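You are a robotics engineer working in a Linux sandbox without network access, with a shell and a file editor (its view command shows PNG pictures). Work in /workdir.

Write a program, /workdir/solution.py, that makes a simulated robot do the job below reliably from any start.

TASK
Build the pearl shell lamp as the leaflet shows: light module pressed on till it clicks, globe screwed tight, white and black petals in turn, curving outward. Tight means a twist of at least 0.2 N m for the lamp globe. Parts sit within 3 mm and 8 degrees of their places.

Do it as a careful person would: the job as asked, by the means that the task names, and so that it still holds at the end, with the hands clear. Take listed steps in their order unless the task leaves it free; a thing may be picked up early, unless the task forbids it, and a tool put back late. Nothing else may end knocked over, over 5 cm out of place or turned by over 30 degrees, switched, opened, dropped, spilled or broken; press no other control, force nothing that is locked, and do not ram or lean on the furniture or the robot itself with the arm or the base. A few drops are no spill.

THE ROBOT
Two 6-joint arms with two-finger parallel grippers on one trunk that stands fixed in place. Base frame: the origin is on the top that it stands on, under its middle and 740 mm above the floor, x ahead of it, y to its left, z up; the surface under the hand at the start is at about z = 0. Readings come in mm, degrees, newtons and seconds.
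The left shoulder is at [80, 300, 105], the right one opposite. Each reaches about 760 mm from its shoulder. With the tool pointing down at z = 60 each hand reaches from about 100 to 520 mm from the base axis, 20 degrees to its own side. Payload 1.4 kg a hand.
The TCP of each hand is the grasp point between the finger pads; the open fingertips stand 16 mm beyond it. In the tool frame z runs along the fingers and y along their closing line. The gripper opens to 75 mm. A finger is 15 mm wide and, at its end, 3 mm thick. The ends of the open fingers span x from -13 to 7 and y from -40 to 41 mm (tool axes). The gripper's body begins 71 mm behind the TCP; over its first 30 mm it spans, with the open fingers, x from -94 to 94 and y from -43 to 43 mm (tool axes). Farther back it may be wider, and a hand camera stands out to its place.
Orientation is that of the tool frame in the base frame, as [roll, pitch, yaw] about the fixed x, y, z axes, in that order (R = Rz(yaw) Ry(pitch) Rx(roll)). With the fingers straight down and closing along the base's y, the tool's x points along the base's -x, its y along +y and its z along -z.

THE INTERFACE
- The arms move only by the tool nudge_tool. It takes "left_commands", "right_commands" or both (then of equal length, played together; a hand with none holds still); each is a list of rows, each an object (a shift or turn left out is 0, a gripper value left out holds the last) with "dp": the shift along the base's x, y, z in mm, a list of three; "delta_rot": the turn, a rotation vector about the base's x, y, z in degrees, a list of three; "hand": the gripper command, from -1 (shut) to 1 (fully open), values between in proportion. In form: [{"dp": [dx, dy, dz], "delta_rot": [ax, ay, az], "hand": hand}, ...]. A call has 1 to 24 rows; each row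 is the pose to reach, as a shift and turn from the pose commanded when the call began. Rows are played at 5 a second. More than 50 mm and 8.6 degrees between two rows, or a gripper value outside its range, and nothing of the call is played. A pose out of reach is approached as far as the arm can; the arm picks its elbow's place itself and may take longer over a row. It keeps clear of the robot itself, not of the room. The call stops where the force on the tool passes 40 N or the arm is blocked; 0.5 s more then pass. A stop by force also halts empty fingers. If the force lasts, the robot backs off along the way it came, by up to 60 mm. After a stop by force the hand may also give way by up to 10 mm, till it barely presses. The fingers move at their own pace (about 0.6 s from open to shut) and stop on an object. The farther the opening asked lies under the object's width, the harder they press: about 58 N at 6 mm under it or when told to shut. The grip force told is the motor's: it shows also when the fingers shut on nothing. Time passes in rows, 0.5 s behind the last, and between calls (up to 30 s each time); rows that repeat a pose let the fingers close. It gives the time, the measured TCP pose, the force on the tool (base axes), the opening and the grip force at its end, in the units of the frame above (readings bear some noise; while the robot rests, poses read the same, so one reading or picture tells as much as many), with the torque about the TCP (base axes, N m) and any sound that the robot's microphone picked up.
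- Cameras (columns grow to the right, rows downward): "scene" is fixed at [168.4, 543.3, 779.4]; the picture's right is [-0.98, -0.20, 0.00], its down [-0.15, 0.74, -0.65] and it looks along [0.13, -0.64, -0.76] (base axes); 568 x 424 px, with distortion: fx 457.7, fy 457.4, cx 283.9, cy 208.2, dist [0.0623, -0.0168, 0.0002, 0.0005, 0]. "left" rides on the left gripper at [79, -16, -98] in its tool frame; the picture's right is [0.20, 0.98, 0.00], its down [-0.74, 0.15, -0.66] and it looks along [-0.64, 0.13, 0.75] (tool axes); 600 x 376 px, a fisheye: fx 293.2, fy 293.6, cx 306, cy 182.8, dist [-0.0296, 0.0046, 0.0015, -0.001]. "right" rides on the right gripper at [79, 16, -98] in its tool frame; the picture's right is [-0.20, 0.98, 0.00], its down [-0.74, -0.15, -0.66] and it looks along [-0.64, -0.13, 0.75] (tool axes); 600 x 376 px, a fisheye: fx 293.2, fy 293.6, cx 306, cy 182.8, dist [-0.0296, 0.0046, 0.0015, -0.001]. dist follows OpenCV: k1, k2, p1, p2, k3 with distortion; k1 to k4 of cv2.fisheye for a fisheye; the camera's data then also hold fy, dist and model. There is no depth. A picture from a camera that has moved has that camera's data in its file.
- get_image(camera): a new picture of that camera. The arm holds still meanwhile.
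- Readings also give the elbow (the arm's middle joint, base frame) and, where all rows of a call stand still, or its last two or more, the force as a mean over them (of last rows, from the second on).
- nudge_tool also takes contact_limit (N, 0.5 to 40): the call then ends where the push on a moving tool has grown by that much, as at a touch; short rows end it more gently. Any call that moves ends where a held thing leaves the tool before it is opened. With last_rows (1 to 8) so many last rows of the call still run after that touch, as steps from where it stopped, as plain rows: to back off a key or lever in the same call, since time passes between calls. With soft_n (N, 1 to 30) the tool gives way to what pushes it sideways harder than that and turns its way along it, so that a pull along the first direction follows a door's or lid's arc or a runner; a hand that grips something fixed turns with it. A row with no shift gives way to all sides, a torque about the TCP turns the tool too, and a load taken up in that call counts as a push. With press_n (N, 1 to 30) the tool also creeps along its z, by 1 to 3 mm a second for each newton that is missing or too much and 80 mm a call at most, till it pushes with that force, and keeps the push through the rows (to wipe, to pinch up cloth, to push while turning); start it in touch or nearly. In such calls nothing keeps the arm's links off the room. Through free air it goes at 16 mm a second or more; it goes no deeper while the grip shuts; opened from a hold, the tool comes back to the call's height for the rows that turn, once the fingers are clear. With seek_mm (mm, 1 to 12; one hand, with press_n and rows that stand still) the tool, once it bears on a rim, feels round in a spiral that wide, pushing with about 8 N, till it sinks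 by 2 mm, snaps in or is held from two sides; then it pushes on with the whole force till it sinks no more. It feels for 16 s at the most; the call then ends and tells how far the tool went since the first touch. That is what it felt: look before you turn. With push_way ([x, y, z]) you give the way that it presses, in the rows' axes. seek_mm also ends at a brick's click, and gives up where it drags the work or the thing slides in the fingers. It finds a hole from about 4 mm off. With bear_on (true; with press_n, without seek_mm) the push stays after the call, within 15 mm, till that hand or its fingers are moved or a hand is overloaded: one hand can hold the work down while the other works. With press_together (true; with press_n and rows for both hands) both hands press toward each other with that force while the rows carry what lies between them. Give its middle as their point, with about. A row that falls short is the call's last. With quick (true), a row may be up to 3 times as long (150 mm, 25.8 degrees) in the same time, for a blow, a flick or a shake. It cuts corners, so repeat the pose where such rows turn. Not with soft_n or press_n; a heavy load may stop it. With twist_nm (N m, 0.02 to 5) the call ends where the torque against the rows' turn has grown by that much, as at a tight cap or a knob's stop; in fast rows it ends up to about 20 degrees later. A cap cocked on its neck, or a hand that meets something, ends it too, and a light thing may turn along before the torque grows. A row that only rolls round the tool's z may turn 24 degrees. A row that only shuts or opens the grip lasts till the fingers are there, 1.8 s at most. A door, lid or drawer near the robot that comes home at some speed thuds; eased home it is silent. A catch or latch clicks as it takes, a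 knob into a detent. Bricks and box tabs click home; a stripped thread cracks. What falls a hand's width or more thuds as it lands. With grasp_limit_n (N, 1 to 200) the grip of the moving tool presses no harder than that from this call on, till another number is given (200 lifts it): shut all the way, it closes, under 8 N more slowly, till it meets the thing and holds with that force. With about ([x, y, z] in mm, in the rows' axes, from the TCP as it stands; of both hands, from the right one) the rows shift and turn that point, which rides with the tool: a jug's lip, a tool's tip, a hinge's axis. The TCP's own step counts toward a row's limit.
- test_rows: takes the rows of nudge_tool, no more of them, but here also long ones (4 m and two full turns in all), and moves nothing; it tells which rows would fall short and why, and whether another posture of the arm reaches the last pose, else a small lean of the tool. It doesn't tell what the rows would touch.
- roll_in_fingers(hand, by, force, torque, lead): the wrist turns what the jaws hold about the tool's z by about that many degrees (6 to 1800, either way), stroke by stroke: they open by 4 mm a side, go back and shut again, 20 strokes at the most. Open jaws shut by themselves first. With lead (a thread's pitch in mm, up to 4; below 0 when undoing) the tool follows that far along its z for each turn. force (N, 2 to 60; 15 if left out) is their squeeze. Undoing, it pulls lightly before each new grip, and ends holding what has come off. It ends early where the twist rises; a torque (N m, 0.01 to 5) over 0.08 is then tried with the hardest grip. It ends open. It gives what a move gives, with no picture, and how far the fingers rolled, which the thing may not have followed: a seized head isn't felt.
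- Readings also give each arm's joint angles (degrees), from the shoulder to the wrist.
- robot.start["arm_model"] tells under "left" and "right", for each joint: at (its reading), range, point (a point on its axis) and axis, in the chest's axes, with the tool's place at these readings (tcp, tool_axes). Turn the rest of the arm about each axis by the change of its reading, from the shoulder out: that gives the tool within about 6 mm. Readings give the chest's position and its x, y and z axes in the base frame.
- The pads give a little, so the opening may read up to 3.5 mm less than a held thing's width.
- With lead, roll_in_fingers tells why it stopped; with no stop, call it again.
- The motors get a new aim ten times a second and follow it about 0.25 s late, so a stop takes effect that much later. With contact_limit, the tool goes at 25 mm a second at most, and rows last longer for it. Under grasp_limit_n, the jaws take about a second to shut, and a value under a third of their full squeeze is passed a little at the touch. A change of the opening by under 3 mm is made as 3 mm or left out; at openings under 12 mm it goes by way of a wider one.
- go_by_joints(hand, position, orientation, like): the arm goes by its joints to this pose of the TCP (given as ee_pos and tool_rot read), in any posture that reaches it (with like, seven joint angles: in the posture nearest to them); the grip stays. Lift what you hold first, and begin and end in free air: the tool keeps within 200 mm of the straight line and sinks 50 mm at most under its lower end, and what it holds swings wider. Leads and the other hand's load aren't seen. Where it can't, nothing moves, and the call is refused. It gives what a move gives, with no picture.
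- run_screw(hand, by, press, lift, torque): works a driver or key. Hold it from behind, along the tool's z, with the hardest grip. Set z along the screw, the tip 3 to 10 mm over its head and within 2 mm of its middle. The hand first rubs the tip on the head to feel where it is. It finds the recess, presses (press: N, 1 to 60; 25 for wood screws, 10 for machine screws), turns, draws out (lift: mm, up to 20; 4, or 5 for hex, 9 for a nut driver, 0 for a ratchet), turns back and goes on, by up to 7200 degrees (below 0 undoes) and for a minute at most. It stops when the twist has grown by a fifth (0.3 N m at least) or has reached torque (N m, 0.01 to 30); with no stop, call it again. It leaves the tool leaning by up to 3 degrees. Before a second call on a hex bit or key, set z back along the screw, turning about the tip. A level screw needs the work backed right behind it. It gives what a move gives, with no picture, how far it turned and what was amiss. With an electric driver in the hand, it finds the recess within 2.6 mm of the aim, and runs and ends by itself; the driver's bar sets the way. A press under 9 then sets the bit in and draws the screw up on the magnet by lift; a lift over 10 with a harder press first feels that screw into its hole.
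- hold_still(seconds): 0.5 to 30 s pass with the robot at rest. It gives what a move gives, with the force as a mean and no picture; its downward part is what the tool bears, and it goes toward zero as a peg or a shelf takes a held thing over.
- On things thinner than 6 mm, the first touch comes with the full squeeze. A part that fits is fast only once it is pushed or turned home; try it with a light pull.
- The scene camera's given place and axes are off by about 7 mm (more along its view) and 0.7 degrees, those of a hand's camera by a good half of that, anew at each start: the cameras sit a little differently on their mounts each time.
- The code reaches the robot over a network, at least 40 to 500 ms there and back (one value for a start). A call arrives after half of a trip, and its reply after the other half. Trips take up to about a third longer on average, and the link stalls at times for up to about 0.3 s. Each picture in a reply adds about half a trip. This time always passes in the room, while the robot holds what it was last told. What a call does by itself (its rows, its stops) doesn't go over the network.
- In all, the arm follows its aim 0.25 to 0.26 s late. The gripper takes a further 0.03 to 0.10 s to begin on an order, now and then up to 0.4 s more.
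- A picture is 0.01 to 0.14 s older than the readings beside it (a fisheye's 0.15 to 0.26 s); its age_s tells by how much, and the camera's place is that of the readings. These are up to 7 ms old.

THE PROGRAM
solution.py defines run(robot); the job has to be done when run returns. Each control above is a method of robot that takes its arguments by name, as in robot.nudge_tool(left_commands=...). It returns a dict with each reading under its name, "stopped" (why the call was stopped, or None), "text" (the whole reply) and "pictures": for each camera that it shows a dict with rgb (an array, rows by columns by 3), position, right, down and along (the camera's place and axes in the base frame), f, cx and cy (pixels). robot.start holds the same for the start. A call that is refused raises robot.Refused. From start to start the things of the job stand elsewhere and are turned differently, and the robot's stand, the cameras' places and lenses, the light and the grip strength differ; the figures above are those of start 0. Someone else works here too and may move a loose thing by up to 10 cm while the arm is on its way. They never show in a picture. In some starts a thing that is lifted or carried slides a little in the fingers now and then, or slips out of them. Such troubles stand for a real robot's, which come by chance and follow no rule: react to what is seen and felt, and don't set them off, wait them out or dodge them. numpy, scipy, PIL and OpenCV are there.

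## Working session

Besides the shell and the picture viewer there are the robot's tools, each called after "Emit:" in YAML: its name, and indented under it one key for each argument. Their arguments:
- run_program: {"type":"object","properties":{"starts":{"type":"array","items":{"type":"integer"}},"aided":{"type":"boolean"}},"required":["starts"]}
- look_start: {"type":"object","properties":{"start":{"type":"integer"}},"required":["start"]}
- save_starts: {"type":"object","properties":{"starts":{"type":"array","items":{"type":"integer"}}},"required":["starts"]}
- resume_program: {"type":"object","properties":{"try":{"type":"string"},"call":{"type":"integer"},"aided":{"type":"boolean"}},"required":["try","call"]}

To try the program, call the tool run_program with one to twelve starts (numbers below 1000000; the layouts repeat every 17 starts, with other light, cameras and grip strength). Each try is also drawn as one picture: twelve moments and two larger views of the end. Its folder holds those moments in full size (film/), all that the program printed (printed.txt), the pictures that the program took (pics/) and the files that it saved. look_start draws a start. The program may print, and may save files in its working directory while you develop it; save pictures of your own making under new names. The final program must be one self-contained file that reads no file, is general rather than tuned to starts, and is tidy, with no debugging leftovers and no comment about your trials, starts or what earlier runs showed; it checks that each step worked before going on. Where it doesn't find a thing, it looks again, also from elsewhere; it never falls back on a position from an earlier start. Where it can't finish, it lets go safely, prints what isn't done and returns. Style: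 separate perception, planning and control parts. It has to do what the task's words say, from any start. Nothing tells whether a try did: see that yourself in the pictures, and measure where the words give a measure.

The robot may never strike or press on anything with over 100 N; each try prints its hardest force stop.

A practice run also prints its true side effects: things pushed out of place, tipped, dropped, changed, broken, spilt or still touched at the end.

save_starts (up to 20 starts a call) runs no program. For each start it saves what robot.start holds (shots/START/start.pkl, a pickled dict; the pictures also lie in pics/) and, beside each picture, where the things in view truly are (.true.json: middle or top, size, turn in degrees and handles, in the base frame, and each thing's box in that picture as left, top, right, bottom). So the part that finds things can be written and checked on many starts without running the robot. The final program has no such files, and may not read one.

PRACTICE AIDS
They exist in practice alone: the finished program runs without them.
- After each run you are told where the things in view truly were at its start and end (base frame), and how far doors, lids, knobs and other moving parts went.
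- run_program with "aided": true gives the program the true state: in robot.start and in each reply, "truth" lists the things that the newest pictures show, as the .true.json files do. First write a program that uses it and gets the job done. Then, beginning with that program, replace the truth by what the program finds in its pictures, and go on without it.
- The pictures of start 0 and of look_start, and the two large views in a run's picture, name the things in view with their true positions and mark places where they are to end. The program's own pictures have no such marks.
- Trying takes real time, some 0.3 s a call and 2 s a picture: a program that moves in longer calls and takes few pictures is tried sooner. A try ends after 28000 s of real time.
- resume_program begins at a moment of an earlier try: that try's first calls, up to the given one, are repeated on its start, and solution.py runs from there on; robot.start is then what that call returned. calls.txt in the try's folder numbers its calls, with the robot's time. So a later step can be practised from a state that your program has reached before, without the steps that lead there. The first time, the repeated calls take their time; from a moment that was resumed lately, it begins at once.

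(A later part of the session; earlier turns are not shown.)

View /workdir/view/a.png

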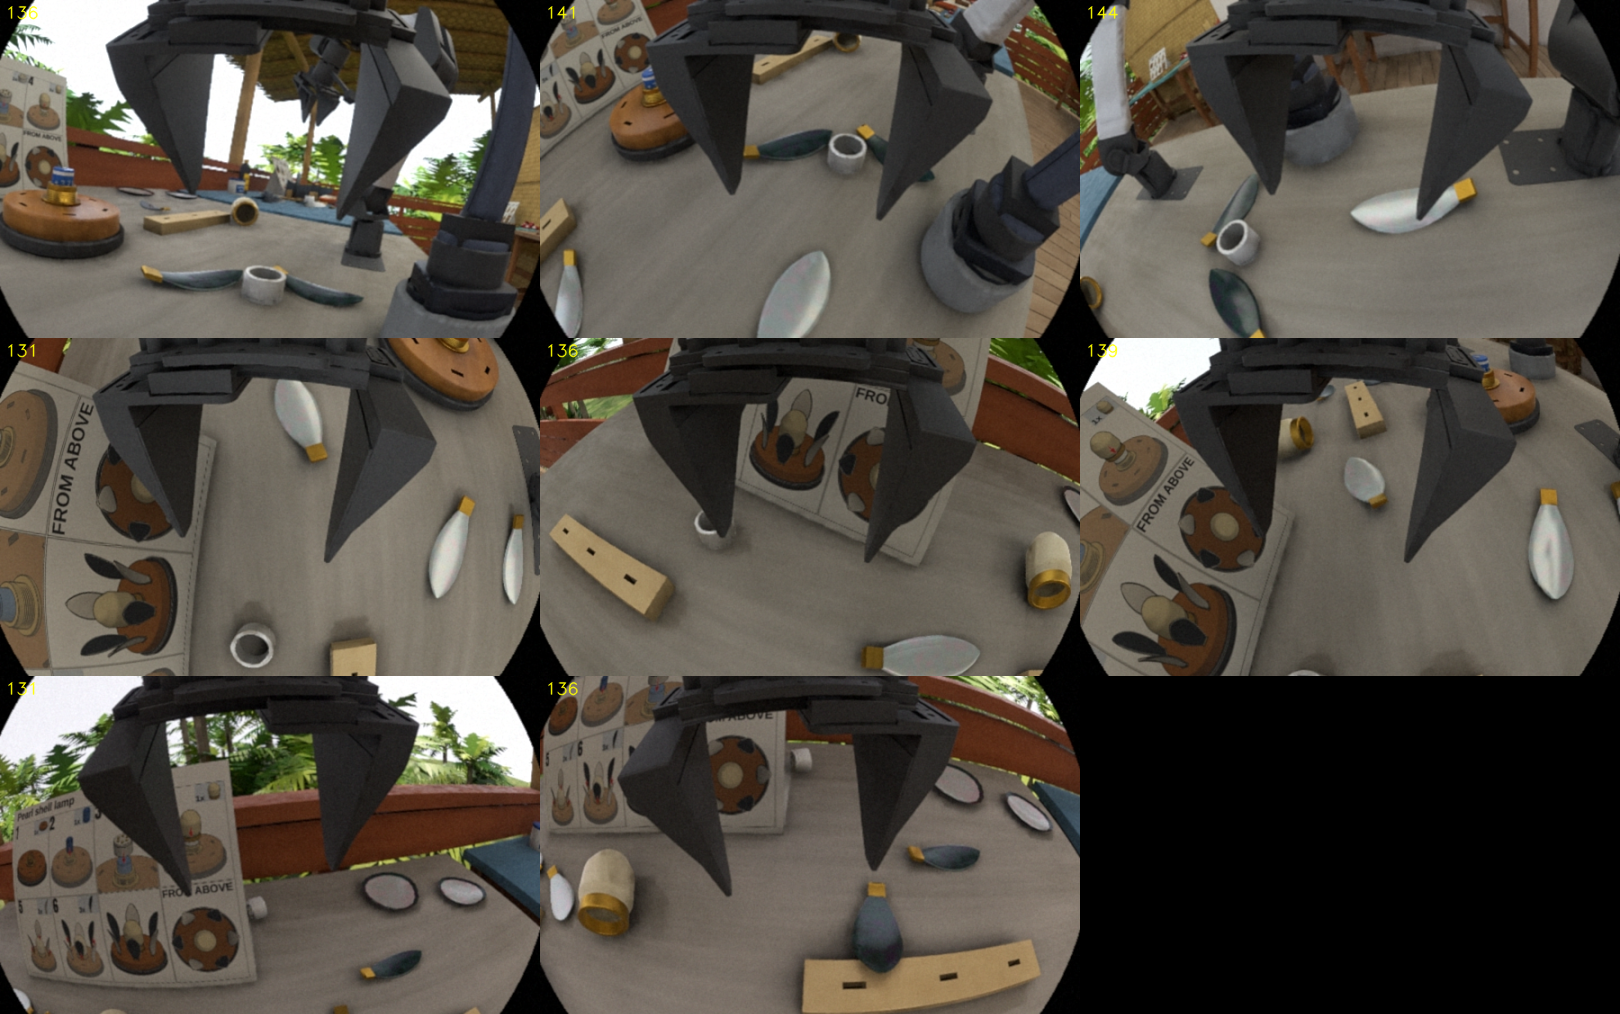

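```bash
cd /workdir; cat src/40_control.py
```

```text
# ======================================================================================
# CONTROL: moving a hand, and the skills built on that
# ======================================================================================

ROWS_PER_CALL, ROW_SHIFT, ROW_TURN = 24, 40.0, 7.4
FRICTION = np.array([0.04, 0.14, 0.03, 0.38, 0.38, 0.38])  # how far each joint trails its aim
STIFFNESS = np.array([350.0, 350, 350, 18, 14, 12])  # of the joints, in N m per radian
HARDEST_GRIP = 200
CAUGHT = 5.0  # the depth at which a round part can no longer miss its seat
PROBE = 11.0  # how far outside its slot a petal first touches the base
TWIST = 0.3  # in N m beyond the twist of the free thread


class Trouble(Exception):
    """A step has not gone as planned."""


class Stopped(Trouble):
    """A move has ended early."""


class Hand:
    """One arm with its gripper and its camera. Tool poses are true ones; joint angles are readings."""

    def __init__(self, robot, arm, heard):
        self.robot, self.arm, self.side = robot, arm, arm.side
        self.read(robot.start)
        self.aim, self.bias, self.opening, self.heard = self.joints, np.zeros(6), OPEN, heard

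    def read(self, reply):
        self.joints = inverse_kinematics(self.arm.sign, read_pose(reply, self.side))
        self.gap = reply[self.side + "_finger_gap"]
        self.twist = reply[self.side + "_moment"][2]

    @property
    def tool(self):
        return self.arm.tool(self.joints)

    def poses(self, joints):
        return link_poses(self.arm.sign, joints)[-1]

    def play(self, rows, **options):
        """Runs through rows of joint angles, with more rows between those that lie far apart."""
        if not np.isfinite(rows).all():
            raise Trouble(f"the {self.side} arm is too short for a move")
        filled, rows = [], list(np.clip(rows, JOINT_MIN + 0.5, JOINT_MAX - 0.5))
        for start, end in zip([self.aim, *rows], rows):
            poses = self.poses(np.linspace(start, end, 9))
            steps = difference(poses[1:], poses[:-1])
            count = 8 * max(norm(steps[:, :3], axis=1).max() / ROW_SHIFT, norm(steps[:, 3:], axis=1).max() / ROW_TURN)
            filled += list(np.linspace(start, end, int(count) + 2)[1:])
        for chunk in np.array_split(np.array(filled), -(-len(filled) // ROWS_PER_CALL)):
            commands = [{"dp": step[:3].tolist(), "delta_rot": step[3:].tolist(), "hand": 2 * self.opening / OPEN - 1}
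                        for step in difference(self.poses(chunk), self.poses(self.aim))]
            reply = self.robot.nudge_tool(**{self.side + "_commands": commands}, **options)
            self.read(reply)
            self.heard += re.findall("snap|pop|thud|crack", str(reply.get("heard")))
            short = re.search(r"out of reach[^\n;]*", reply["text"])
            if reply["stopped"] or short:
                self.aim = self.joints
                raise Stopped(f"the {self.side} arm stopped: {reply['stopped'] or short.group()}")
            self.aim = chunk[-1]

    def deflection(self, joints, point, force):
        """How far the joints have to be aimed beyond their places to push on a point of the tool with a force."""
        tools = self.arm.tool(joints + np.r_[np.zeros((1, 6)), 0.01 * np.eye(6)])
        points = apply(tools, [apply(inv(tools[0]), point)])[:, 0]
        return np.degrees((points[1:] - points[0]) / 1000 / np.radians(0.01) @ force / STIFFNESS)

    def glide(self, tool, pace=15.0, hold=3, push=None):
        """Goes straight to a tool pose; push is a point and the force to put on it there."""
        goal = self.arm.joints_for(tool)
        if not joint_margin(goal) > -1:
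            raise Trouble(f"the {self.side} arm can't reach its goal")
        start, end = self.poses([self.joints, goal])
        step = difference(end, start)
        count = int(max(norm(step[:3]) / pace, norm(step[3:]) / min(pace, 6))) + 1
        shares = np.minimum(np.arange(1, count + hold + 1) / count, 1)
        rows = inverse_kinematics(self.arm.sign, stepped(start, shares[:, None] * step))
        lead = FRICTION * np.clip((goal - self.joints) / 0.1, -1, 1)
        self.play(rows + lead + self.bias + (self.deflection(goal, *push) if push else 0))

    def settle(self, tool, tries=3):
        """Comes to rest in free air at a pose, and learns how far the arm sags there."""
        for _ in range(tries):
            self.glide(tool)
            if norm(difference(tool, self.tool) * [1, 1, 0.6, 1.5, 1.5, 1]) < 1.3:
                break
            self.bias = self.bias + 0.4 * (self.arm.joints_for(tool) - self.joints)

    def rest(self, rows, **options):
        with suppress(Stopped):
            self.play([self.aim] * rows, **options)

    def open(self, gap):
        self.opening = float(min(gap, OPEN))
        self.rest(3)

    def shut(self, force):
        """Shuts the fingers and waits till they rest."""
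        self.opening = 0.0
        for rows in (5, 2, 2, 2):
            before = self.gap
            self.rest(rows, grasp_limit_n=force)
            if abs(self.gap - before) < 0.3:
                break

    def fingers_in(self, view):
        return [(finger, inv(view.pose) @ self.tool) for finger in finger_shapes(self.gap)]

    def picture(self):
        return View(self.arm, self.robot.get_image(camera=self.side)["pictures"][self.side], self.gap)

    def look(self):
        view = self.picture()
        view.mask_fingers()
        view.even_light()
        return view


def insert(hand, load, mouth, entry):
    """Sets a held part into its seat; mouth is its pose as it begins to enter. Tells how deep it went."""
    grasp = inv(load.pose)

    def place():
        return (inv(mouth) @ hand.tool @ load.pose)[:3, 3]

    def go(goal, force, share=1.0, pace=2.0):
        pose = entry.pose(mouth, goal, share)
        hand.glide(pose @ grasp, pace, push=(pose[:3, 3], mouth[:3, :3] @ force))

    hand.settle(entry.pose(mouth, entry.landing + 7 * UP) @ grasp)
    go(entry.landing, np.zeros(3))
    way, pull = entry.way, 0.0
    for step in range(10):
        before = place()
        if before[2] < -CAUGHT or way * before[0] > 7 or pull > 3 and before[2] < 2 - CAUGHT:
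            break
        go(before + [1.5 * way * (step > 0), 0, -1.5], np.array([way * pull, 0, -1.5]))
        if step > 0 and way * (place() - before)[0] < 1:
            pull = min(pull + 1.2, 4.8)
    go(place() - 3 * UP, -UP, 0)
    stalls = 0
    while place()[2] > 0.7 - entry.depth and stalls < 1 + (place()[2] < -CAUGHT):
        before = place()
        go(before * [1, 1, 0] + max(before[2] - 5, -entry.depth - 1) * UP, -(1 + 2 * stalls) * UP, 0)
        stalls += place()[2] > before[2] - 1
    return -place()[2]


class Watch:
    """One hand's camera following the petal that the other holds. Places are in the frame of the slot's mouth."""

    def __init__(self, world, watcher, holder, mouth):
        self.world, self.watcher, self.holder, self.mouth = world, watcher, holder, mouth
        load = world.loads[holder.side]
        self.held = replace(load, doubt=load.doubt + covariance([4, 4, 4, 1.5, 1.5, 1.5], inv(load.pose)))
        self.camera = None

    def aim(self, view, lamp):
        """Notes where the camera is, by the lamp's pose in its picture."""
        self.camera = self.world.base.pose @ inv(lamp) @ view.pose

    def look(self, pressed=False, view=None):
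        """The place of the petal's foot. A pressing arm bends unseen by its readings, so that look isn't kept."""
        held, holder, world = self.held, self.holder, self.world
        if pressed:
            held = replace(held, doubt=held.doubt + covariance([0.8, 0.8, 1.8, 0.5, 0.5, 0.3], np.eye(4)))
        else:
            held.doubt = held.doubt + covariance([0.5, 0.5, 0.5, 0.3, 0.3, 0.3], shift(z=30))
        others = [(thing.shape, thing.pose) for thing in [world.base] + world.fitted]
        others += [(finger, holder.tool) for finger in finger_shapes(holder.gap)]
        others = [(shape, inv(self.camera) @ pose) for shape, pose in others]
        if not (held.fills(holder.gap) and held.follow(view or self.watcher.look(), inv(holder.tool) @ self.camera, others)):
            raise Trouble(f"the {held.kind} can't be seen over its slot")
        return (inv(self.mouth) @ holder.tool @ held.pose)[:3, 3]

    def raise_by(self, height):
        """Moves the estimate along the line of sight, by as much as lifts it so high."""
        pose = self.holder.tool @ self.held.pose
        ray = self.camera[:3, 3] - pose[:3, 3]
        self.held.pose = inv(self.holder.tool) @ shift(*ray * height / ray[2]) @ pose


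def plant(hand, watch, entry):
    """Feels a held petal into its slot, with a look after each move. Tells how deep it went.

    The tab's lowest corner first touches the base's top, which shows how far off it is seen. It is then set down
    till it sinks into the slot, hops along that to its end, and is pushed home upright.
    """
    mirror = np.array([entry.way, 1, 1])
    top = -apply(entry.pose(np.eye(4), np.zeros(3)), oblong(-7.5, 7.5, -2, 2, 0))[:, 2].min()

    def tool(place, share):
        return entry.pose(watch.mouth, mirror * place, share) @ inv(watch.held.pose)

    def hover(place):
        for _ in range(2):
            hand.settle(tool(place, 1), tries=1)
            if norm(mirror * watch.look() - place) < 2.5:
                break

    def push(place, share):
        hand.glide(tool(place, share), 2.5)
        return mirror * watch.look(pressed=True)

    x, y, _ = mirror * entry.landing
    hover([x, PROBE, top + 4])
    for low in (top - 5, top - 9, top - 13):
        place = push([x, PROBE, low], 1)
        if place[2] > low + 2.5:
            break
    hand.glide(shift(z=6) @ hand.tool, 4, hold=0)
    watch.raise_by(np.clip(0.8 * (top - place[2]), -4, 4))
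    aims = y + np.linspace(-3, 3, 31)
    chances = np.exp(-((aims - y) / 2.1) ** 2)
    for _ in range(5):
        aim = aims[chances.argmax()]
        hover([x, aim + 0.5, top + 4])
        place = push([x, aim, top - 5], 1)
        if place[2] < top - 1.6:
            break
        chances *= np.prod([1 - 0.7 * np.exp(-((aims - tried) / 0.7) ** 2) for tried in (aim, place[1])], 0)
    else:
        return 0.0
    sideways = np.array([0.35, 0.87, 0])
    place = push(place + [1, -0.5, -4], sideways)
    for lift in (-1, -0.2, 0.6, 1.3):
        if place[2] < -2.8 or place[2] > 1.2 and place[0] > 0:
            break
        hand.glide(tool(place + [4.5, 0, lift], sideways), 6, hold=1)
        place = push(place + [4.5, 0, -4], sideways)
    for _ in range(6):
        before, place = place, push(np.maximum(place - 7 * UP, -entry.depth - 3), 0)
        if place[2] > min(before[2] - 0.7, -1.5) or place[2] < 2.5 - entry.depth:
            break
    return -place[2]


def press(hand, tool):
    """Presses down with the fingertips, harder and harder, till something clicks."""
    tip, earlier = apply(tool, -FINGERTIP[:3, 3]), len(hand.heard)
    hand.settle(shift(z=6) @ tool)
    hand.glide(tool, pace=2)
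    for force in range(8, 50, 5):
        hand.glide(shift(z=-0.4 * force) @ tool, push=(tip, -force * UP))
        if "snap" in hand.heard[earlier:]:
            break
    hand.glide(shift(z=10) @ tool, pace=8)


def turn_stroke(hand, stroke, force, split=1):
    """Grips at the first of these tool poses, turns through them, lets go and comes back.

    Gives the share of the stroke that was turned, and whether the twist rose; split slows it by so many times.
    """
    rows = hand.arm.joints_for(shift(z=np.linspace(0, -len(stroke) / 10, len(stroke))) @ stroke) + hand.bias
    hand.glide(stroke[0])
    hand.shut(force)
    held = abs(hand.gap - ROUND_PARTS["globe"][0]) < 5
    try:
        if held:
            hand.play(np.concatenate([np.linspace(a, b, split + 1)[1:] for a, b in zip(rows, rows[1:])]), twist_nm=TWIST)
        resisted = held and -hand.twist > TWIST + 0.1
    except Stopped:
        resisted = True
    reached = norm(rows - hand.joints, axis=1).argmin()
    hand.open(OPEN)
    hand.play(rows[reached::-1])
    if not held:
        raise Trouble("the globe is not between the fingers")
    return reached / (len(rows) - 1), resisted
```

```bash
cd /workdir; cat src/35_routes.py
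```

```text
# ---- grasps and routes ----

APPROACH = 65.0  # how far before a grasp the hand stops to look
HOVER = 14.0  # how far above its seat's mouth a part is held for the last look
STANDOFF = 22.0  # the same for a petal, at which the other hand looks
PAD = shift(1, 0, -8)  # from the middle of the pads to the tool
PINCH_SLOPE = 25.0
PETAL_HOLDS = [  # where a petal can be taken edge to edge, its width there, and how much that is disliked
    (shift(z=7), 15.0, 0), (shift(0, 0.4, 25) @ turn("x", -3), 28.0, 3), (shift(0, 8, 62) @ turn("x", -21), 41.5, 4)]
ROUND_PARTS = {  # the width, the opening to take it with, and the heights at which the pads may hold it
    "battery": (27.0, 46, (33.0, 9.0)), "module": (35.5, 54, (15.0, 7.0)), "globe": (56.5, OPEN, (47.0, 31.0))}
FINGERTIP = shift(0, 0, -16)
MODULE_TOP = 87.0
SOCKET_HOLD, GLOBE_HOLD = 57.0, 93.0  # the heights at which the base and the globe are turned
GLOBE_LOOSE, GLOBE_TIGHT = 53.0, 44.0  # the height of the globe's foot before and after it is screwed down
STROKE_STEP, STROKE_MOST = 6.0, 144.0
LAY_COST = 12.0
SEATS = {  # the height of each round part's foot where it begins to enter and where it is let go, and its lean
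    "battery": (SOCKET_TOP, BASE_TOP, 12.0), "module": (80.0, SOCKET_TOP, -10.0), "globe": (86.0, 58.0, -6.0)}


@dataclass(eq=False)
class Grasp:
    """The tool's pose in a part's frame, the fingers' gap before and after, and how much it is disliked.

    Where the squeeze turns the part square with the pads, squared is the tool's pose after that.
    """

    tool: np.ndarray
    opening: float
    width: float
    cost: float = 0.0
    squared: np.ndarray = None


@dataclass(eq=False)
class Step:
    """One action with a part: pick, pass (to the other hand), lay (down) or fit (into the lamp)."""

    action: str
    side: str
    grasp: Grasp
    pose: np.ndarray
    cost: float
    seat: np.ndarray = None

    @property
    def tool(self):
        return self.pose @ self.grasp.tool


@lru_cache(maxsize=None)
def round_grasps(kind):
    """Grasps across the diameter, from the top (tilt 0) round to the bottom."""
    width, opening, heights = ROUND_PARTS[kind]
    return [Grasp(shift(z=height) @ turn("x", 180) @ turn("y", tilt) @ PAD, opening, width,
                  min(abs(wrapped(tilt, 180 if kind != "globe" else 90)), 45) / 30)
            for height in heights for tilt in range(-180, 180, 15)]


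@lru_cache(maxsize=None)
def edge_grasps():
    """Grasps across a petal's tab, or else its blade, from either face, leaning along it and, if need be, askew."""
    grasps = []
    for (place, width, worse), face, flip, lean, (depth, low), (roll, askew), (room, tight) in itertools.product(
            PETAL_HOLDS, (1, -1), (0, 180), range(-45, 61, 15), ((6.5, 0), (4, 0.4), (2.2, 1.5), (1.2, 3)),
            ((0, 0), (12, 0), (-12, 0), (0, 20), (0, -20), (24, 0), (-24, 0)), ((19, 0), (10, 0.7))):
        if worse and (askew or abs(roll) > 12) or not worse and depth < 2:
            continue
        square = turn("z", -90 * face) @ turn("y", 90) @ turn("z", 180) @ turn("y", lean) @ turn("z", flip)
        square = square @ shift(z=depth - 16)
        cost = worse + abs(lean) / 60 + low + (roll / 12) ** 2 + abs(askew) / 10 + tight + flip / 300
        grasps.append(Grasp(place @ turn("z", roll) @ turn("y", askew) @ square, width + room, width, cost,
                            place @ square))
    return grasps


@lru_cache(maxsize=None)
def pinch_grasps():
    """Grasps on both faces of a petal's blade, from its tip and swung to either side."""
    along = shift(0, 12.4, 72) @ turn("x", 180 - PINCH_SLOPE)
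    return [Grasp(along @ turn("y", swing) @ turn("z", flip) @ PAD, 36, 3.8, (swing / 40) ** 2)
            for swing in range(-75, 76, 15) for flip in (0, 180)]


def part_turns(kind):
    """The turns about its own axis that leave a part looking the same."""
    return turn("z", np.zeros(1) if is_petal(kind) else np.arange(0.0, 360, 15))


def slot_pose(base, slot):
    """The pose of a petal in a slot, its hollow side outward."""
    return base @ turn("z", 60.0 * slot - 90) @ shift(0, SLOT_RING, BASE_TOP - TAB_DEPTH)


@dataclass
class Entry:
    """How a part finds its seat: it leans, and lands short of the mouth on its lowest edge.

    It then goes one way along x till it sinks in, is set upright and is lowered to its full depth.
    """

    lean: np.ndarray
    landing: np.ndarray
    way: float
    depth: float

    def pose(self, mouth, place, share=1.0):
        return mouth @ shift(*place) @ screw(np.r_[0, 0, 0, share * self.lean])


def entry_for(kind, grasp):
    """The way leads away from the wrist. A peg leans into it, a cap leans back."""
    way = -1.0 if apply(grasp.tool, inv(WRIST_TO_TOOL)[:3, 3])[0] > 0 else 1.0
    if is_petal(kind):
        return Entry(np.array([20, 15 * way, 0]), np.array([-3.0 * way, 0.7, 0]), way, TAB_DEPTH)
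    mouth, rest, lean = SEATS[kind]
    return Entry(np.array([0, lean * way, 0]), np.array([-2.5 * way, 0, 0]), way, mouth - rest)


def best_steps(action, side, grasps, poses, costs, seat=None):
    """For each grasp, the step with its cheapest pose; costs has a row for each pose."""
    return [Step(action, side, grasp, poses[column.argmin()], column.min() + grasp.cost, seat)
            for grasp, column in zip(grasps, costs.reshape(len(poses), -1).T) if column.min() < np.inf]


def tools_for(poses, grasps):
    return (poses[:, None] @ np.array([grasp.tool for grasp in grasps])).reshape(-1, 4, 4)


def pick_steps(room, kind, pose, grasps=None, action="pick"):
    """The ways in which one hand can take a part that lies at this pose, or lay it there."""
    if grasps is None:
        grasps = edge_grasps() if is_petal(kind) else round_grasps(kind)
    poses = pose @ part_turns(kind)
    tools, openings = tools_for(poses, grasps), np.tile([grasp.opening for grasp in grasps], len(poses))
    costs = np.full(len(tools), np.inf)
    down = (tools[:, 2, 2] < -0.3) & (abs(tools[:, 2, 1]) < 0.6)
    costs[down] = room.costs([(station[down], openings[down]) for station in (
        tools, tools @ shift(z=-12), tools @ shift(z=-30), tools @ shift(z=-APPROACH), shift(z=45) @ tools)])
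    return best_steps(action, room.side, grasps, poses, costs + 1.5 * (1 + tools[:, 2, 2]) + abs(tools[:, 2, 1]))


def fit_steps(room, kind, seat, grasps=None):
    """The ways in which one hand can set a part into its seat and leave it there."""
    if grasps is None:
        grasps = pinch_grasps() if is_petal(kind) else round_grasps(kind)
    poses = seat @ part_turns(kind)
    tools = tools_for(poses, grasps)
    widths = np.tile([round(grasp.width) for grasp in grasps], len(poses))
    loose = np.minimum(widths + 20, OPEN)
    entries = [entry_for(kind, grasp) for grasp in grasps]

    def entering(height, share=1.0):
        places = [entry.pose(shift(z=entry.depth + height), entry.landing, share) for entry in entries]
        return (poses[:, None] @ np.array(places) @ np.array([grasp.tool for grasp in grasps])).reshape(-1, 4, 4)

    stations = [(shift(z=2) @ tools, loose), (tools @ shift(z=-25), loose), (tools @ shift(z=-50), loose),
                (entering(0), widths)]
    if is_petal(kind):
        stations += [(entering(12), widths), (entering(STANDOFF, 0.5), widths)]
        costs = 3 * (1 + tools[:, 2, 2])
    else:
        stations += [(entering(HOVER + 10), widths)]
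        blind = ((entering(0) @ room.arm.mount)[:, 2, 3] < 110) | (angle_between(tools[:, :3, 2], -UP) > 55)
        end_on = [kind == "globe" and angle_between((grasp.tool @ room.arm.mount)[:3, 3] - 40 * UP, UP) < 22
                  for grasp in grasps]
        costs = 3 * (1 + tools[:, 2, 2]) + 9 * blind + 3 * np.tile(end_on, len(poses))
    return best_steps("fit", room.side, grasps, poses, costs + room.costs(stations, -1.0), seat)


def hands_apart(side, grasp, other_grasp):
    """The gap between two hands on one part, while the second comes and the first leaves."""
    gaps = []
    for back, other_back in ((0, 0), (0, 25), (0, APPROACH), (25, 0), (APPROACH, 0)):
        giver = placed(grasp.tool @ shift(z=-back), hand_balls(side, round(min(grasp.width + 16, OPEN))))
        taker = hand_balls(other_side(side), round(other_grasp.opening))
        gaps.append(gap_between(placed(other_grasp.tool @ shift(z=-other_back), taker), giver))
    return min(gaps)


class Planner:
    """Chooses the next step that brings a part nearer to one of its seats."""

    def __init__(self, world, kind, seats):
        self.world, self.kind, self.seats = world, kind, seats
        self.rooms = {side: Room(world, side, world.things) for side in SIDES}
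        self.fits = {side: sorted((step for seat, extra in seats for step in self.priced(side, seat, extra)),
                                  key=lambda step: step.cost) for side in SIDES}

    def priced(self, side, seat, extra, grasps=None):
        steps = fit_steps(self.rooms[side], self.kind, seat, grasps)
        for step in steps:
            step.cost += extra
        return steps

    def from_table(self, pose, rooms=None, may_lay=True):
        """The best way to pick up a part; its cost includes all that has to follow."""
        picks = [step for room in (rooms or self.rooms).values() for step in pick_steps(room, self.kind, pose)]
        ranked = []
        for pick in picks:
            direct = [fit.cost for fit in self.fits[pick.side] if fit.grasp is pick.grasp]
            passed = [fit.cost + 4 for fit in self.fits[other_side(pick.side)][:1]]
            ranked.append((pick.cost + min(direct + passed + [20]), len(ranked), pick))
        best = None
        for hope, _, pick in sorted(ranked)[:40 if may_lay else 3]:
            if best is not None and hope > best.cost - 0.7:
                break
            onward = self.from_hand(pick.side, pick.grasp, pick.pose if may_lay else None, quick=True)
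            if onward is not None and (best is None or pick.cost + onward.cost < best.cost):
                best = Step("pick", pick.side, pick.grasp, pick.pose, pick.cost + onward.cost)
        return best

    def from_hand(self, side, grasp, lay_like=None, quick=False):
        """The best next step for a part in a hand; it may be laid down if a resting pose is given."""
        steps = []
        if not is_petal(self.kind) or grasp.width < 10:
            steps += [step for seat, extra in self.seats for step in self.priced(side, seat, extra, [grasp])]
        if not any(step.cost < 8 for step in steps):
            steps += self.passes(side, grasp, [(fit.cost, fit.grasp) for fit in self.fits[other_side(side)][:12]])
        if not any(step.cost < 20 for step in steps):
            if grasp.width < 10:
                steps += self.passes_back(side, grasp)
            elif lay_like is not None:
                steps += [Step("lay", side, grasp, None, 20)] if quick else self.lay_steps(side, grasp, lay_like)
        return min(steps, key=lambda step: step.cost, default=None)

    def passes_back(self, side, grasp):
        """The hand-over after which the other hand holds a pinched petal by its tab again."""
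        return self.passes(side, grasp, [(16 + hold.cost, hold) for hold in edge_grasps() if hold.cost < 0.7])

    def passes(self, side, grasp, wishes):
        """The best hand-over to one of these grasps of the other hand, each given with its cost."""
        options = []
        for cost, wish in wishes:
            for spin in turn("z", np.zeros(1) if is_petal(self.kind) else np.array([90.0, 270.0])):
                taking = Grasp(spin @ wish.tool, wish.opening, wish.width)
                gap = hands_apart(side, grasp, taking)
                if gap > 5:
                    options.append((cost + 2 + 10 / gap, len(options), taking))
        best = None
        for cost, _, taking in sorted(options)[:6]:
            if best is None or cost < best.cost - 2:
                pose, strain = self.meeting(side, grasp, taking)
                if pose is not None and (best is None or cost + strain < best.cost):
                    best = Step("pass", other_side(side), taking, pose, cost + strain)
        return [best] if best else []

    def meeting(self, side, grasp, taking):
        """A pose of the part in the air at which both hands can hold it, and how strained that is."""
        random, count = np.random.default_rng(0), 2500
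        sign, other = SIDES[side], other_side(side)
        tools = (turn("z", -sign * random.uniform(0, 130, count)) @ turn("y", random.uniform(85, 180, count))
                 @ turn("z", random.uniform(0, 360, count)))
        poses = tools @ inv(grasp.tool)
        poses[:, :3, 3] = random.uniform([200, -130, 120], [400, 130, 280], (count, 3))
        stations = {hand: [poses @ hold.tool @ shift(z=-back) for back in (0, APPROACH + 10)]
                    for hand, hold in ((side, grasp), (other, taking))}
        joints = {hand: [self.world.arms[hand].joints_for(tools) for tools in stations[hand]] for hand in stations}
        margin = np.min([joint_margin(q) for hand in joints for q in joints[hand]], 0)
        gaze = sum(np.maximum((stations[hand][0] @ self.world.arms[hand].mount)[:, 2, :3] @ [0, -0.45, 1] + 0.7, 0)
                   for hand in stations)
        wary = sum(self.rooms[hand].wariness(joints[hand][0]) for hand in joints)
        hope = 20 / np.maximum(margin - 4, 0.1) + gaze + wary + poses[:, 2, 3] / 300
        for index in np.argsort(hope)[:25]:
            if margin[index] < 8:
                continue
            bodies, clear = [], True
            for hand, hold in ((side, grasp), (other, taking)):
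                ends = np.array([q[index] for q in joints[hand]])
                load = placed(inv(hold.tool), part_balls(self.kind))
                clear = clear and self.rooms[hand].clearance(ends, hold.opening, load).min() > 25
                bodies.append(arm_balls(self.world.arms[hand], Posture(ends[0], hold.opening)))
            if clear and all(gap_between(np.r_[upper, lower + BERTH], np.concatenate(other)) > 5
                             for (upper, lower, _), other in (bodies, bodies[::-1])):
                return poses[index], hope[index]
        return None, np.inf

    def lay_steps(self, side, grasp, like):
        """The free places at which to lay a part so that it can be taken on from there."""
        options = []
        for lay in itertools.islice(lay_places(self.rooms[side], self.kind, grasp, like), 40):
            things = self.world.things + [Thing(self.kind, lay.pose)]
            onward = self.from_table(lay.pose, {hand: Room(self.world, hand, things) for hand in SIDES}, False)
            if onward is not None:
                options.append(Step("lay", side, grasp, lay.pose, 8 + lay.cost + onward.cost))
            if len(options) >= 4:
                break
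        return options


def lay_places(room, kind, grasp, like=None):
    """Steps that lay a held part on a free place, the middle of the table first, and if told, as it lay before."""
    random, count, shape = np.random.default_rng(1), 400, SHAPES[kind]
    rests = resting_poses(kind)
    if like is not None and is_petal(kind):
        rests = [min(rests, key=lambda rest: abs(rest[2, 1] - like[2, 1]))]
    places = random.uniform([130, -330, 0], [430, 330, 0], (count, 3))
    poses = shift(*places.T) @ turn("z", random.uniform(0, 360, count)) @ np.array(rests)[np.arange(count) % len(rests)]
    space = room.cloud.query(apply(poses, shape.points[::3]).reshape(-1, 3))[0].reshape(count, -1).min(1)
    space = np.minimum(space, gap_between(placed(poses, part_balls(kind)), BODY_BALLS))
    for index in np.argsort(abs(places[:, 1]) + abs(places[:, 0] - 250) / 2):
        if space[index] > 30:
            yield from pick_steps(room, kind, poses[index], [grasp], "lay")


def petal_matches(world, kind, slots, things):
    """Pairs the loose petals of one colour with slots; gives the total cost and the pairs, easiest petal first."""
    petals, rooms = world.loose(kind), [Room(world, side, things) for side in SIDES]
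    picks = np.array([[least_cost(pick_steps(room, kind, petal.pose)) for room in rooms] for petal in petals])
    fits = np.array([[least_cost(fit_steps(room, kind, slot_pose(world.base.pose, slot))) for room in rooms]
                     for slot in slots])
    costs = (picks[:, None, :, None] + fits[None, :, None, :] + LAY_COST * np.eye(2)).min((2, 3))
    pairs = sorted(zip(*linear_sum_assignment(costs)), key=lambda pair: picks[pair[0]].min())
    return sum(costs[pair] for pair in pairs), [(petals[petal], slots[slot]) for petal, slot in pairs]


def least_cost(steps):
    return min((step.cost for step in steps), default=40.0)


def white_slots(world):
    """The three alternate slots for the white petals that leave the easiest job."""
    def cost(first):
        whites = [Thing("white petal", slot_pose(world.base.pose, slot)) for slot in range(first, 6, 2)]
        return (petal_matches(world, "white petal", range(first, 6, 2), world.things)[0]
                + petal_matches(world, "black petal", range(1 - first, 6, 2), world.things + whites)[0])

    return list(range(min((0, 1), key=cost), 6, 2))


def top_tools(room, centre, tilts, gaps, back=APPROACH):
    """Tool poses all round a point on the lamp's axis, clockwise, for each tilt, and the cost of each."""
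    tools = (centre @ turn("z", np.arange(0, -360, -STROKE_STEP)) @ turn("x", 180)
             @ turn("y", np.array(tilts, float)[:, None]))
    flat = tools.reshape(-1, 4, 4)
    return tools, room.costs([(flat @ gaps[0], gaps[1]), (flat @ shift(z=-back), gaps[1])]).reshape(len(tilts), -1)


def press_step(world, sides):
    """The hand and the tool pose with which the shut fingers best press on the module's top."""
    options = []
    for side in sides:
        tilts = range(-40, 41, 10)
        tools, costs = top_tools(Room(world, side, world.things), world.base.pose @ shift(z=MODULE_TOP + 5), tilts,
                                 (FINGERTIP, 0))
        costs += np.abs(tilts)[:, None] / 10
        options.append((costs.min(), side, tools.reshape(-1, 4, 4)[costs.argmin()]))
    cost, side, tool = min(options, key=lambda option: option[0])
    return (side, shift(z=-5) @ tool @ FINGERTIP) if cost < np.inf else None


def best_stroke(world, height, span):
    """The hand and the tool poses of the longest and most upright clockwise stroke round the lamp's axis."""
    options = []
    for side in SIDES:
        room, tilts = Room(world, side, world.things), range(-60, 61, 15)
        tools, costs = top_tools(room, world.base.pose @ shift(z=height), tilts, (PAD, OPEN), 20)
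        for tilt, ring, ring_costs in zip(tilts, tools @ PAD, costs):
            joints = room.arm.joints_for(ring)
            smooth = (ring_costs < 4.5) & (abs(joints - np.roll(joints, 1, 0)).max(1) < 4 * STROKE_STEP)
            for first in np.flatnonzero(smooth & (room.costs([(ring @ shift(z=-APPROACH), OPEN)]) < 15)):
                run = (first + np.arange(int(span / STROKE_STEP) + 1)) % len(ring)
                run = run[np.cumprod(smooth[run]) > 0]
                if len(run) > 3:
                    options.append((60 / len(run) + abs(tilt) / 10 + ring_costs[run].mean(), side, ring[run]))
    return min(options, key=lambda option: option[0])[1:] if options else None


def base_turn(world):
    """By how much the base has to be turned so that the hands get at all of its slots."""
    def hardest_slot(angle):
        base = world.base.pose @ turn("z", angle)
        things = [Thing("base", base), Thing("globe", base @ shift(z=GLOBE_TIGHT))] + world.all("rack")
        rooms = [Room(world, side, things) for side in SIDES]
        return max(min(least_cost(fit_steps(room, "white petal", slot_pose(base, slot))) for room in rooms)
                   for slot in range(6))

    if hardest_slot(0) < 11:
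        return 0
    return min(range(-24, 25, 6), key=lambda angle: hardest_slot(angle) + (angle != 0))


def blocker_step(world, things):
    """The step that picks up a loose part which keeps the hands from one of these things, or None."""
    for thing, other in itertools.product(things, world.things):
        movable = other.seat is None and other.kind not in ("base", "rack") and other is not thing
        if movable and norm(other.middle - thing.middle) < 130:
            rest = [item for item in world.things if item is not other]
            if any(pick_steps(Room(world, side, rest), thing.kind, thing.pose) for side in SIDES):
                steps = [step for side in SIDES
                         for step in pick_steps(Room(world, side, world.things), other.kind, other.pose)]
                if steps:
                    return other, min(steps, key=lambda step: step.cost)
    return None


def vantage(room, tool, posture, load=None):
    """The tool pose near this one from which the camera sees enough of the open slots."""
    world, arm = room.world, room.arm
    steps = np.array(list(itertools.product((0, -20, 20, -45, 45), (0, -25, 25), (0, 20, 45))), float)
    tools = shift(z=steps[:, 2]) @ tool @ shift(steps[:, 0], steps[:, 1])
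    joints = arm.joints_for(tools)
    usable = np.flatnonzero(joint_margin(joints) > 3)
    if not len(usable):
        return tool
    room_left = np.minimum(*(room.clearance(q, posture.gap, posture.load)
                             for q in (joints[usable], (joints[usable] + joints[usable[0]]) / 2)))
    corners = np.concatenate([apply(slot_pose(world.base.pose, slot), oblong(-11, 11, -6, 6, TAB_DEPTH))
                              for slot in world.open_slots])
    held = [(finger, np.eye(4)) for finger in finger_shapes(posture.gap)]
    held += [(SHAPES[load.kind], load.pose)] if load else []

    def worth(index):
        camera = tools[index] @ arm.mount
        seen = sample(arm.camera.field, arm.camera.project(apply(inv(camera), corners))[None])[0] == 255
        for shape, pose in [(s, tools[index] @ p) for s, p in held] + [(t.shape, t.pose) for t in world.fitted]:
            seen &= ~shape.hides((inv(pose) @ camera)[:3, 3], apply(inv(pose), corners))
        seen = seen.reshape(-1, 4).all(1) * (camera[2, 3] > 90)
        return np.interp(seen.sum(), (0, 2, 3, 4), (0, 2, 2.7, 3))

    usable = usable[room_left >= min(room_left[0], 10)]
    return tools[max(usable, key=lambda index: worth(index) - norm(steps[index]) / 45)]


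def viewpoints(room, point, posture, count):
    """Joint angles, unlike each other, from which a hand's camera sees a point well."""
    random, tries = np.random.default_rng(2), 1500
    bearing = heading(point - [60, 300 * room.arm.sign, 0]) + random.uniform(-60, 60, tries)
    tools = (turn("z", bearing) @ turn("y", 180 - random.uniform(0, 70, tries))
             @ turn("z", random.uniform(-110, 110, tries)))
    distance = random.uniform(220, 380, tries)
    tools = shift(*point) @ tools @ shift(*(distance[:, None] * unit(np.array([0.5, 0, -1])) - [79, 0, -98]).T)
    joints = room.arm.joints_for(tools)
    usable = np.flatnonzero(joint_margin(joints) > 6)
    joints = joints[usable[np.argsort((distance + 200 * tools[:, 2, 2])[usable])][:60]]
    if len(joints):
        joints = joints[room.clearance(joints, posture.gap, posture.load) > 25]
    chosen = list(joints[:1])
    while 0 < len(chosen) < min(count, len(joints)):
        chosen.append(joints[cdist(joints, chosen).min(1).argmax()])
    return chosen


def in_sight(eye, points, balls):
    """Which points no ball hides."""
    rays, offsets = points - eye, balls[:, :3] - eye
    along = unit(rays) @ offsets.T
    nearest = np.clip(along, 0, norm(rays, axis=1, keepdims=True))
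    return (np.sum(offsets ** 2, 1) - 2 * nearest * along + nearest ** 2 > balls[:, 3] ** 2).all(1)


def watch_posts(room, kind, mouth, petal, holder):
    """Joint angles from which the free hand's camera sees a slot and the foot of a petal over it, with their worth.

    holder are the balls of the arm that holds the petal at this pose.
    """
    world, arm = room.world, room.arm
    random, tries, target = np.random.default_rng(3), 12000, mouth[:3, 3] + 15 * UP
    bearing = heading(target - [60, 300 * arm.sign, 0]) + random.uniform(-90, 90, tries)
    tools = (turn("z", bearing) @ turn("y", 180 - random.uniform(-10, 85, tries))
             @ turn("z", random.uniform(-115, 115, tries)))
    rays = unit(random.uniform([-0.55, -0.6, 1], [-0.35, 0.6, 1], (tries, 3))) * random.uniform(170, 360, (tries, 1))
    tools = shift(*target) @ tools @ shift(*(-rays - arm.mount[:3, 3]).T)
    joints, eyes = arm.joints_for(tools), (tools @ arm.mount)[:, :3, 3]
    usable = np.flatnonzero((joint_margin(joints) > 6) & (abs(angle_between(eyes - target, UP) - 48) < 22))[:1500]
    usable = np.concatenate([chunk[room.clearance(joints[chunk], 0) > 22]
                             for chunk in np.array_split(usable, len(usable) // 50 + 1)])
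    rim = apply(petal, [(way * half, y, z) for z, half, y in PETAL_SECTIONS[:7] for way in (1, -1)])
    slots = apply(world.base.pose @ turn("z", 60.0 * np.array(world.open_slots)), [[SLOT_RING, 0, BASE_TOP]])[:, 0]
    points = np.r_[rim, apply(mouth, oblong(-9, 9, -4, 4, 0)), slots]
    tip = part_balls(kind)[part_balls(kind)[:, 2] > 68]
    things = np.concatenate([placed(t.pose, part_balls(t.kind)) for t in world.fitted] + [placed(petal, tip)])
    blockers = np.r_[things + [0, 0, 0, 4], holder]

    def worth(index):
        eye, tool = eyes[index], tools[index]
        seen = in_sight(eye, points, np.r_[blockers, placed(tool, hand_balls(arm.side, 0)[:-3])])
        seen &= sample(arm.camera.field, arm.camera.project(apply(inv(tool @ arm.mount), points))[None])[0] == 255
        behind = rim + (rim - eye) * (BASE_TOP - rim[:, 2:]) / (rim - eye)[:, 2:] - world.base.pose[:3, 3]
        clear = np.where((norm(behind[:, :2], axis=1) < 78) | (kind == "black petal"), 1, 0.5)
        slot = seen[14:18].all() + 0.15 * min(seen[18:].sum(), 3) + 0.1
        _, facing, along = unit(eye - target) @ petal[:3, :3]
        return (np.mean(seen[:14] * clear) * slot * (1 - along ** 2) * min(0.2 + 2 * abs(facing), 1)
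                * 200 / norm(eye - target))

    worths = np.array([worth(index) for index in usable]) / (1 + room.wariness(joints[usable]))
    best = np.argsort(-worths)
    return joints[usable[best]], unit(eyes[usable[best]] - target), worths[best]


def watch_pair(world, step, hover, low):
    """Two posts far apart, the better one last, from which to watch a petal go from hover by way of low to its seat."""
    kind, arm = world.loads[step.side].kind, world.arms[step.side]
    tools = np.array([low @ step.grasp.tool, hover @ step.grasp.tool, step.tool, step.tool @ shift(z=-50)])
    postures = Posture(arm.joints_for(tools), 20, placed(inv(step.grasp.tool), part_balls(kind)))
    room = Room(world, other_side(step.side), world.things, postures)
    holder = np.concatenate(arm_balls(arm, Posture(postures.joints[0], 20)))
    joints, ways, worths = watch_posts(room, kind, step.pose @ shift(z=TAB_DEPTH), low, holder)
    if not len(joints):
        return []
    return [joints[np.argmax(worths * np.sin(np.radians(np.minimum(angle_between(ways, ways[0]), 60))))], joints[0]]
```

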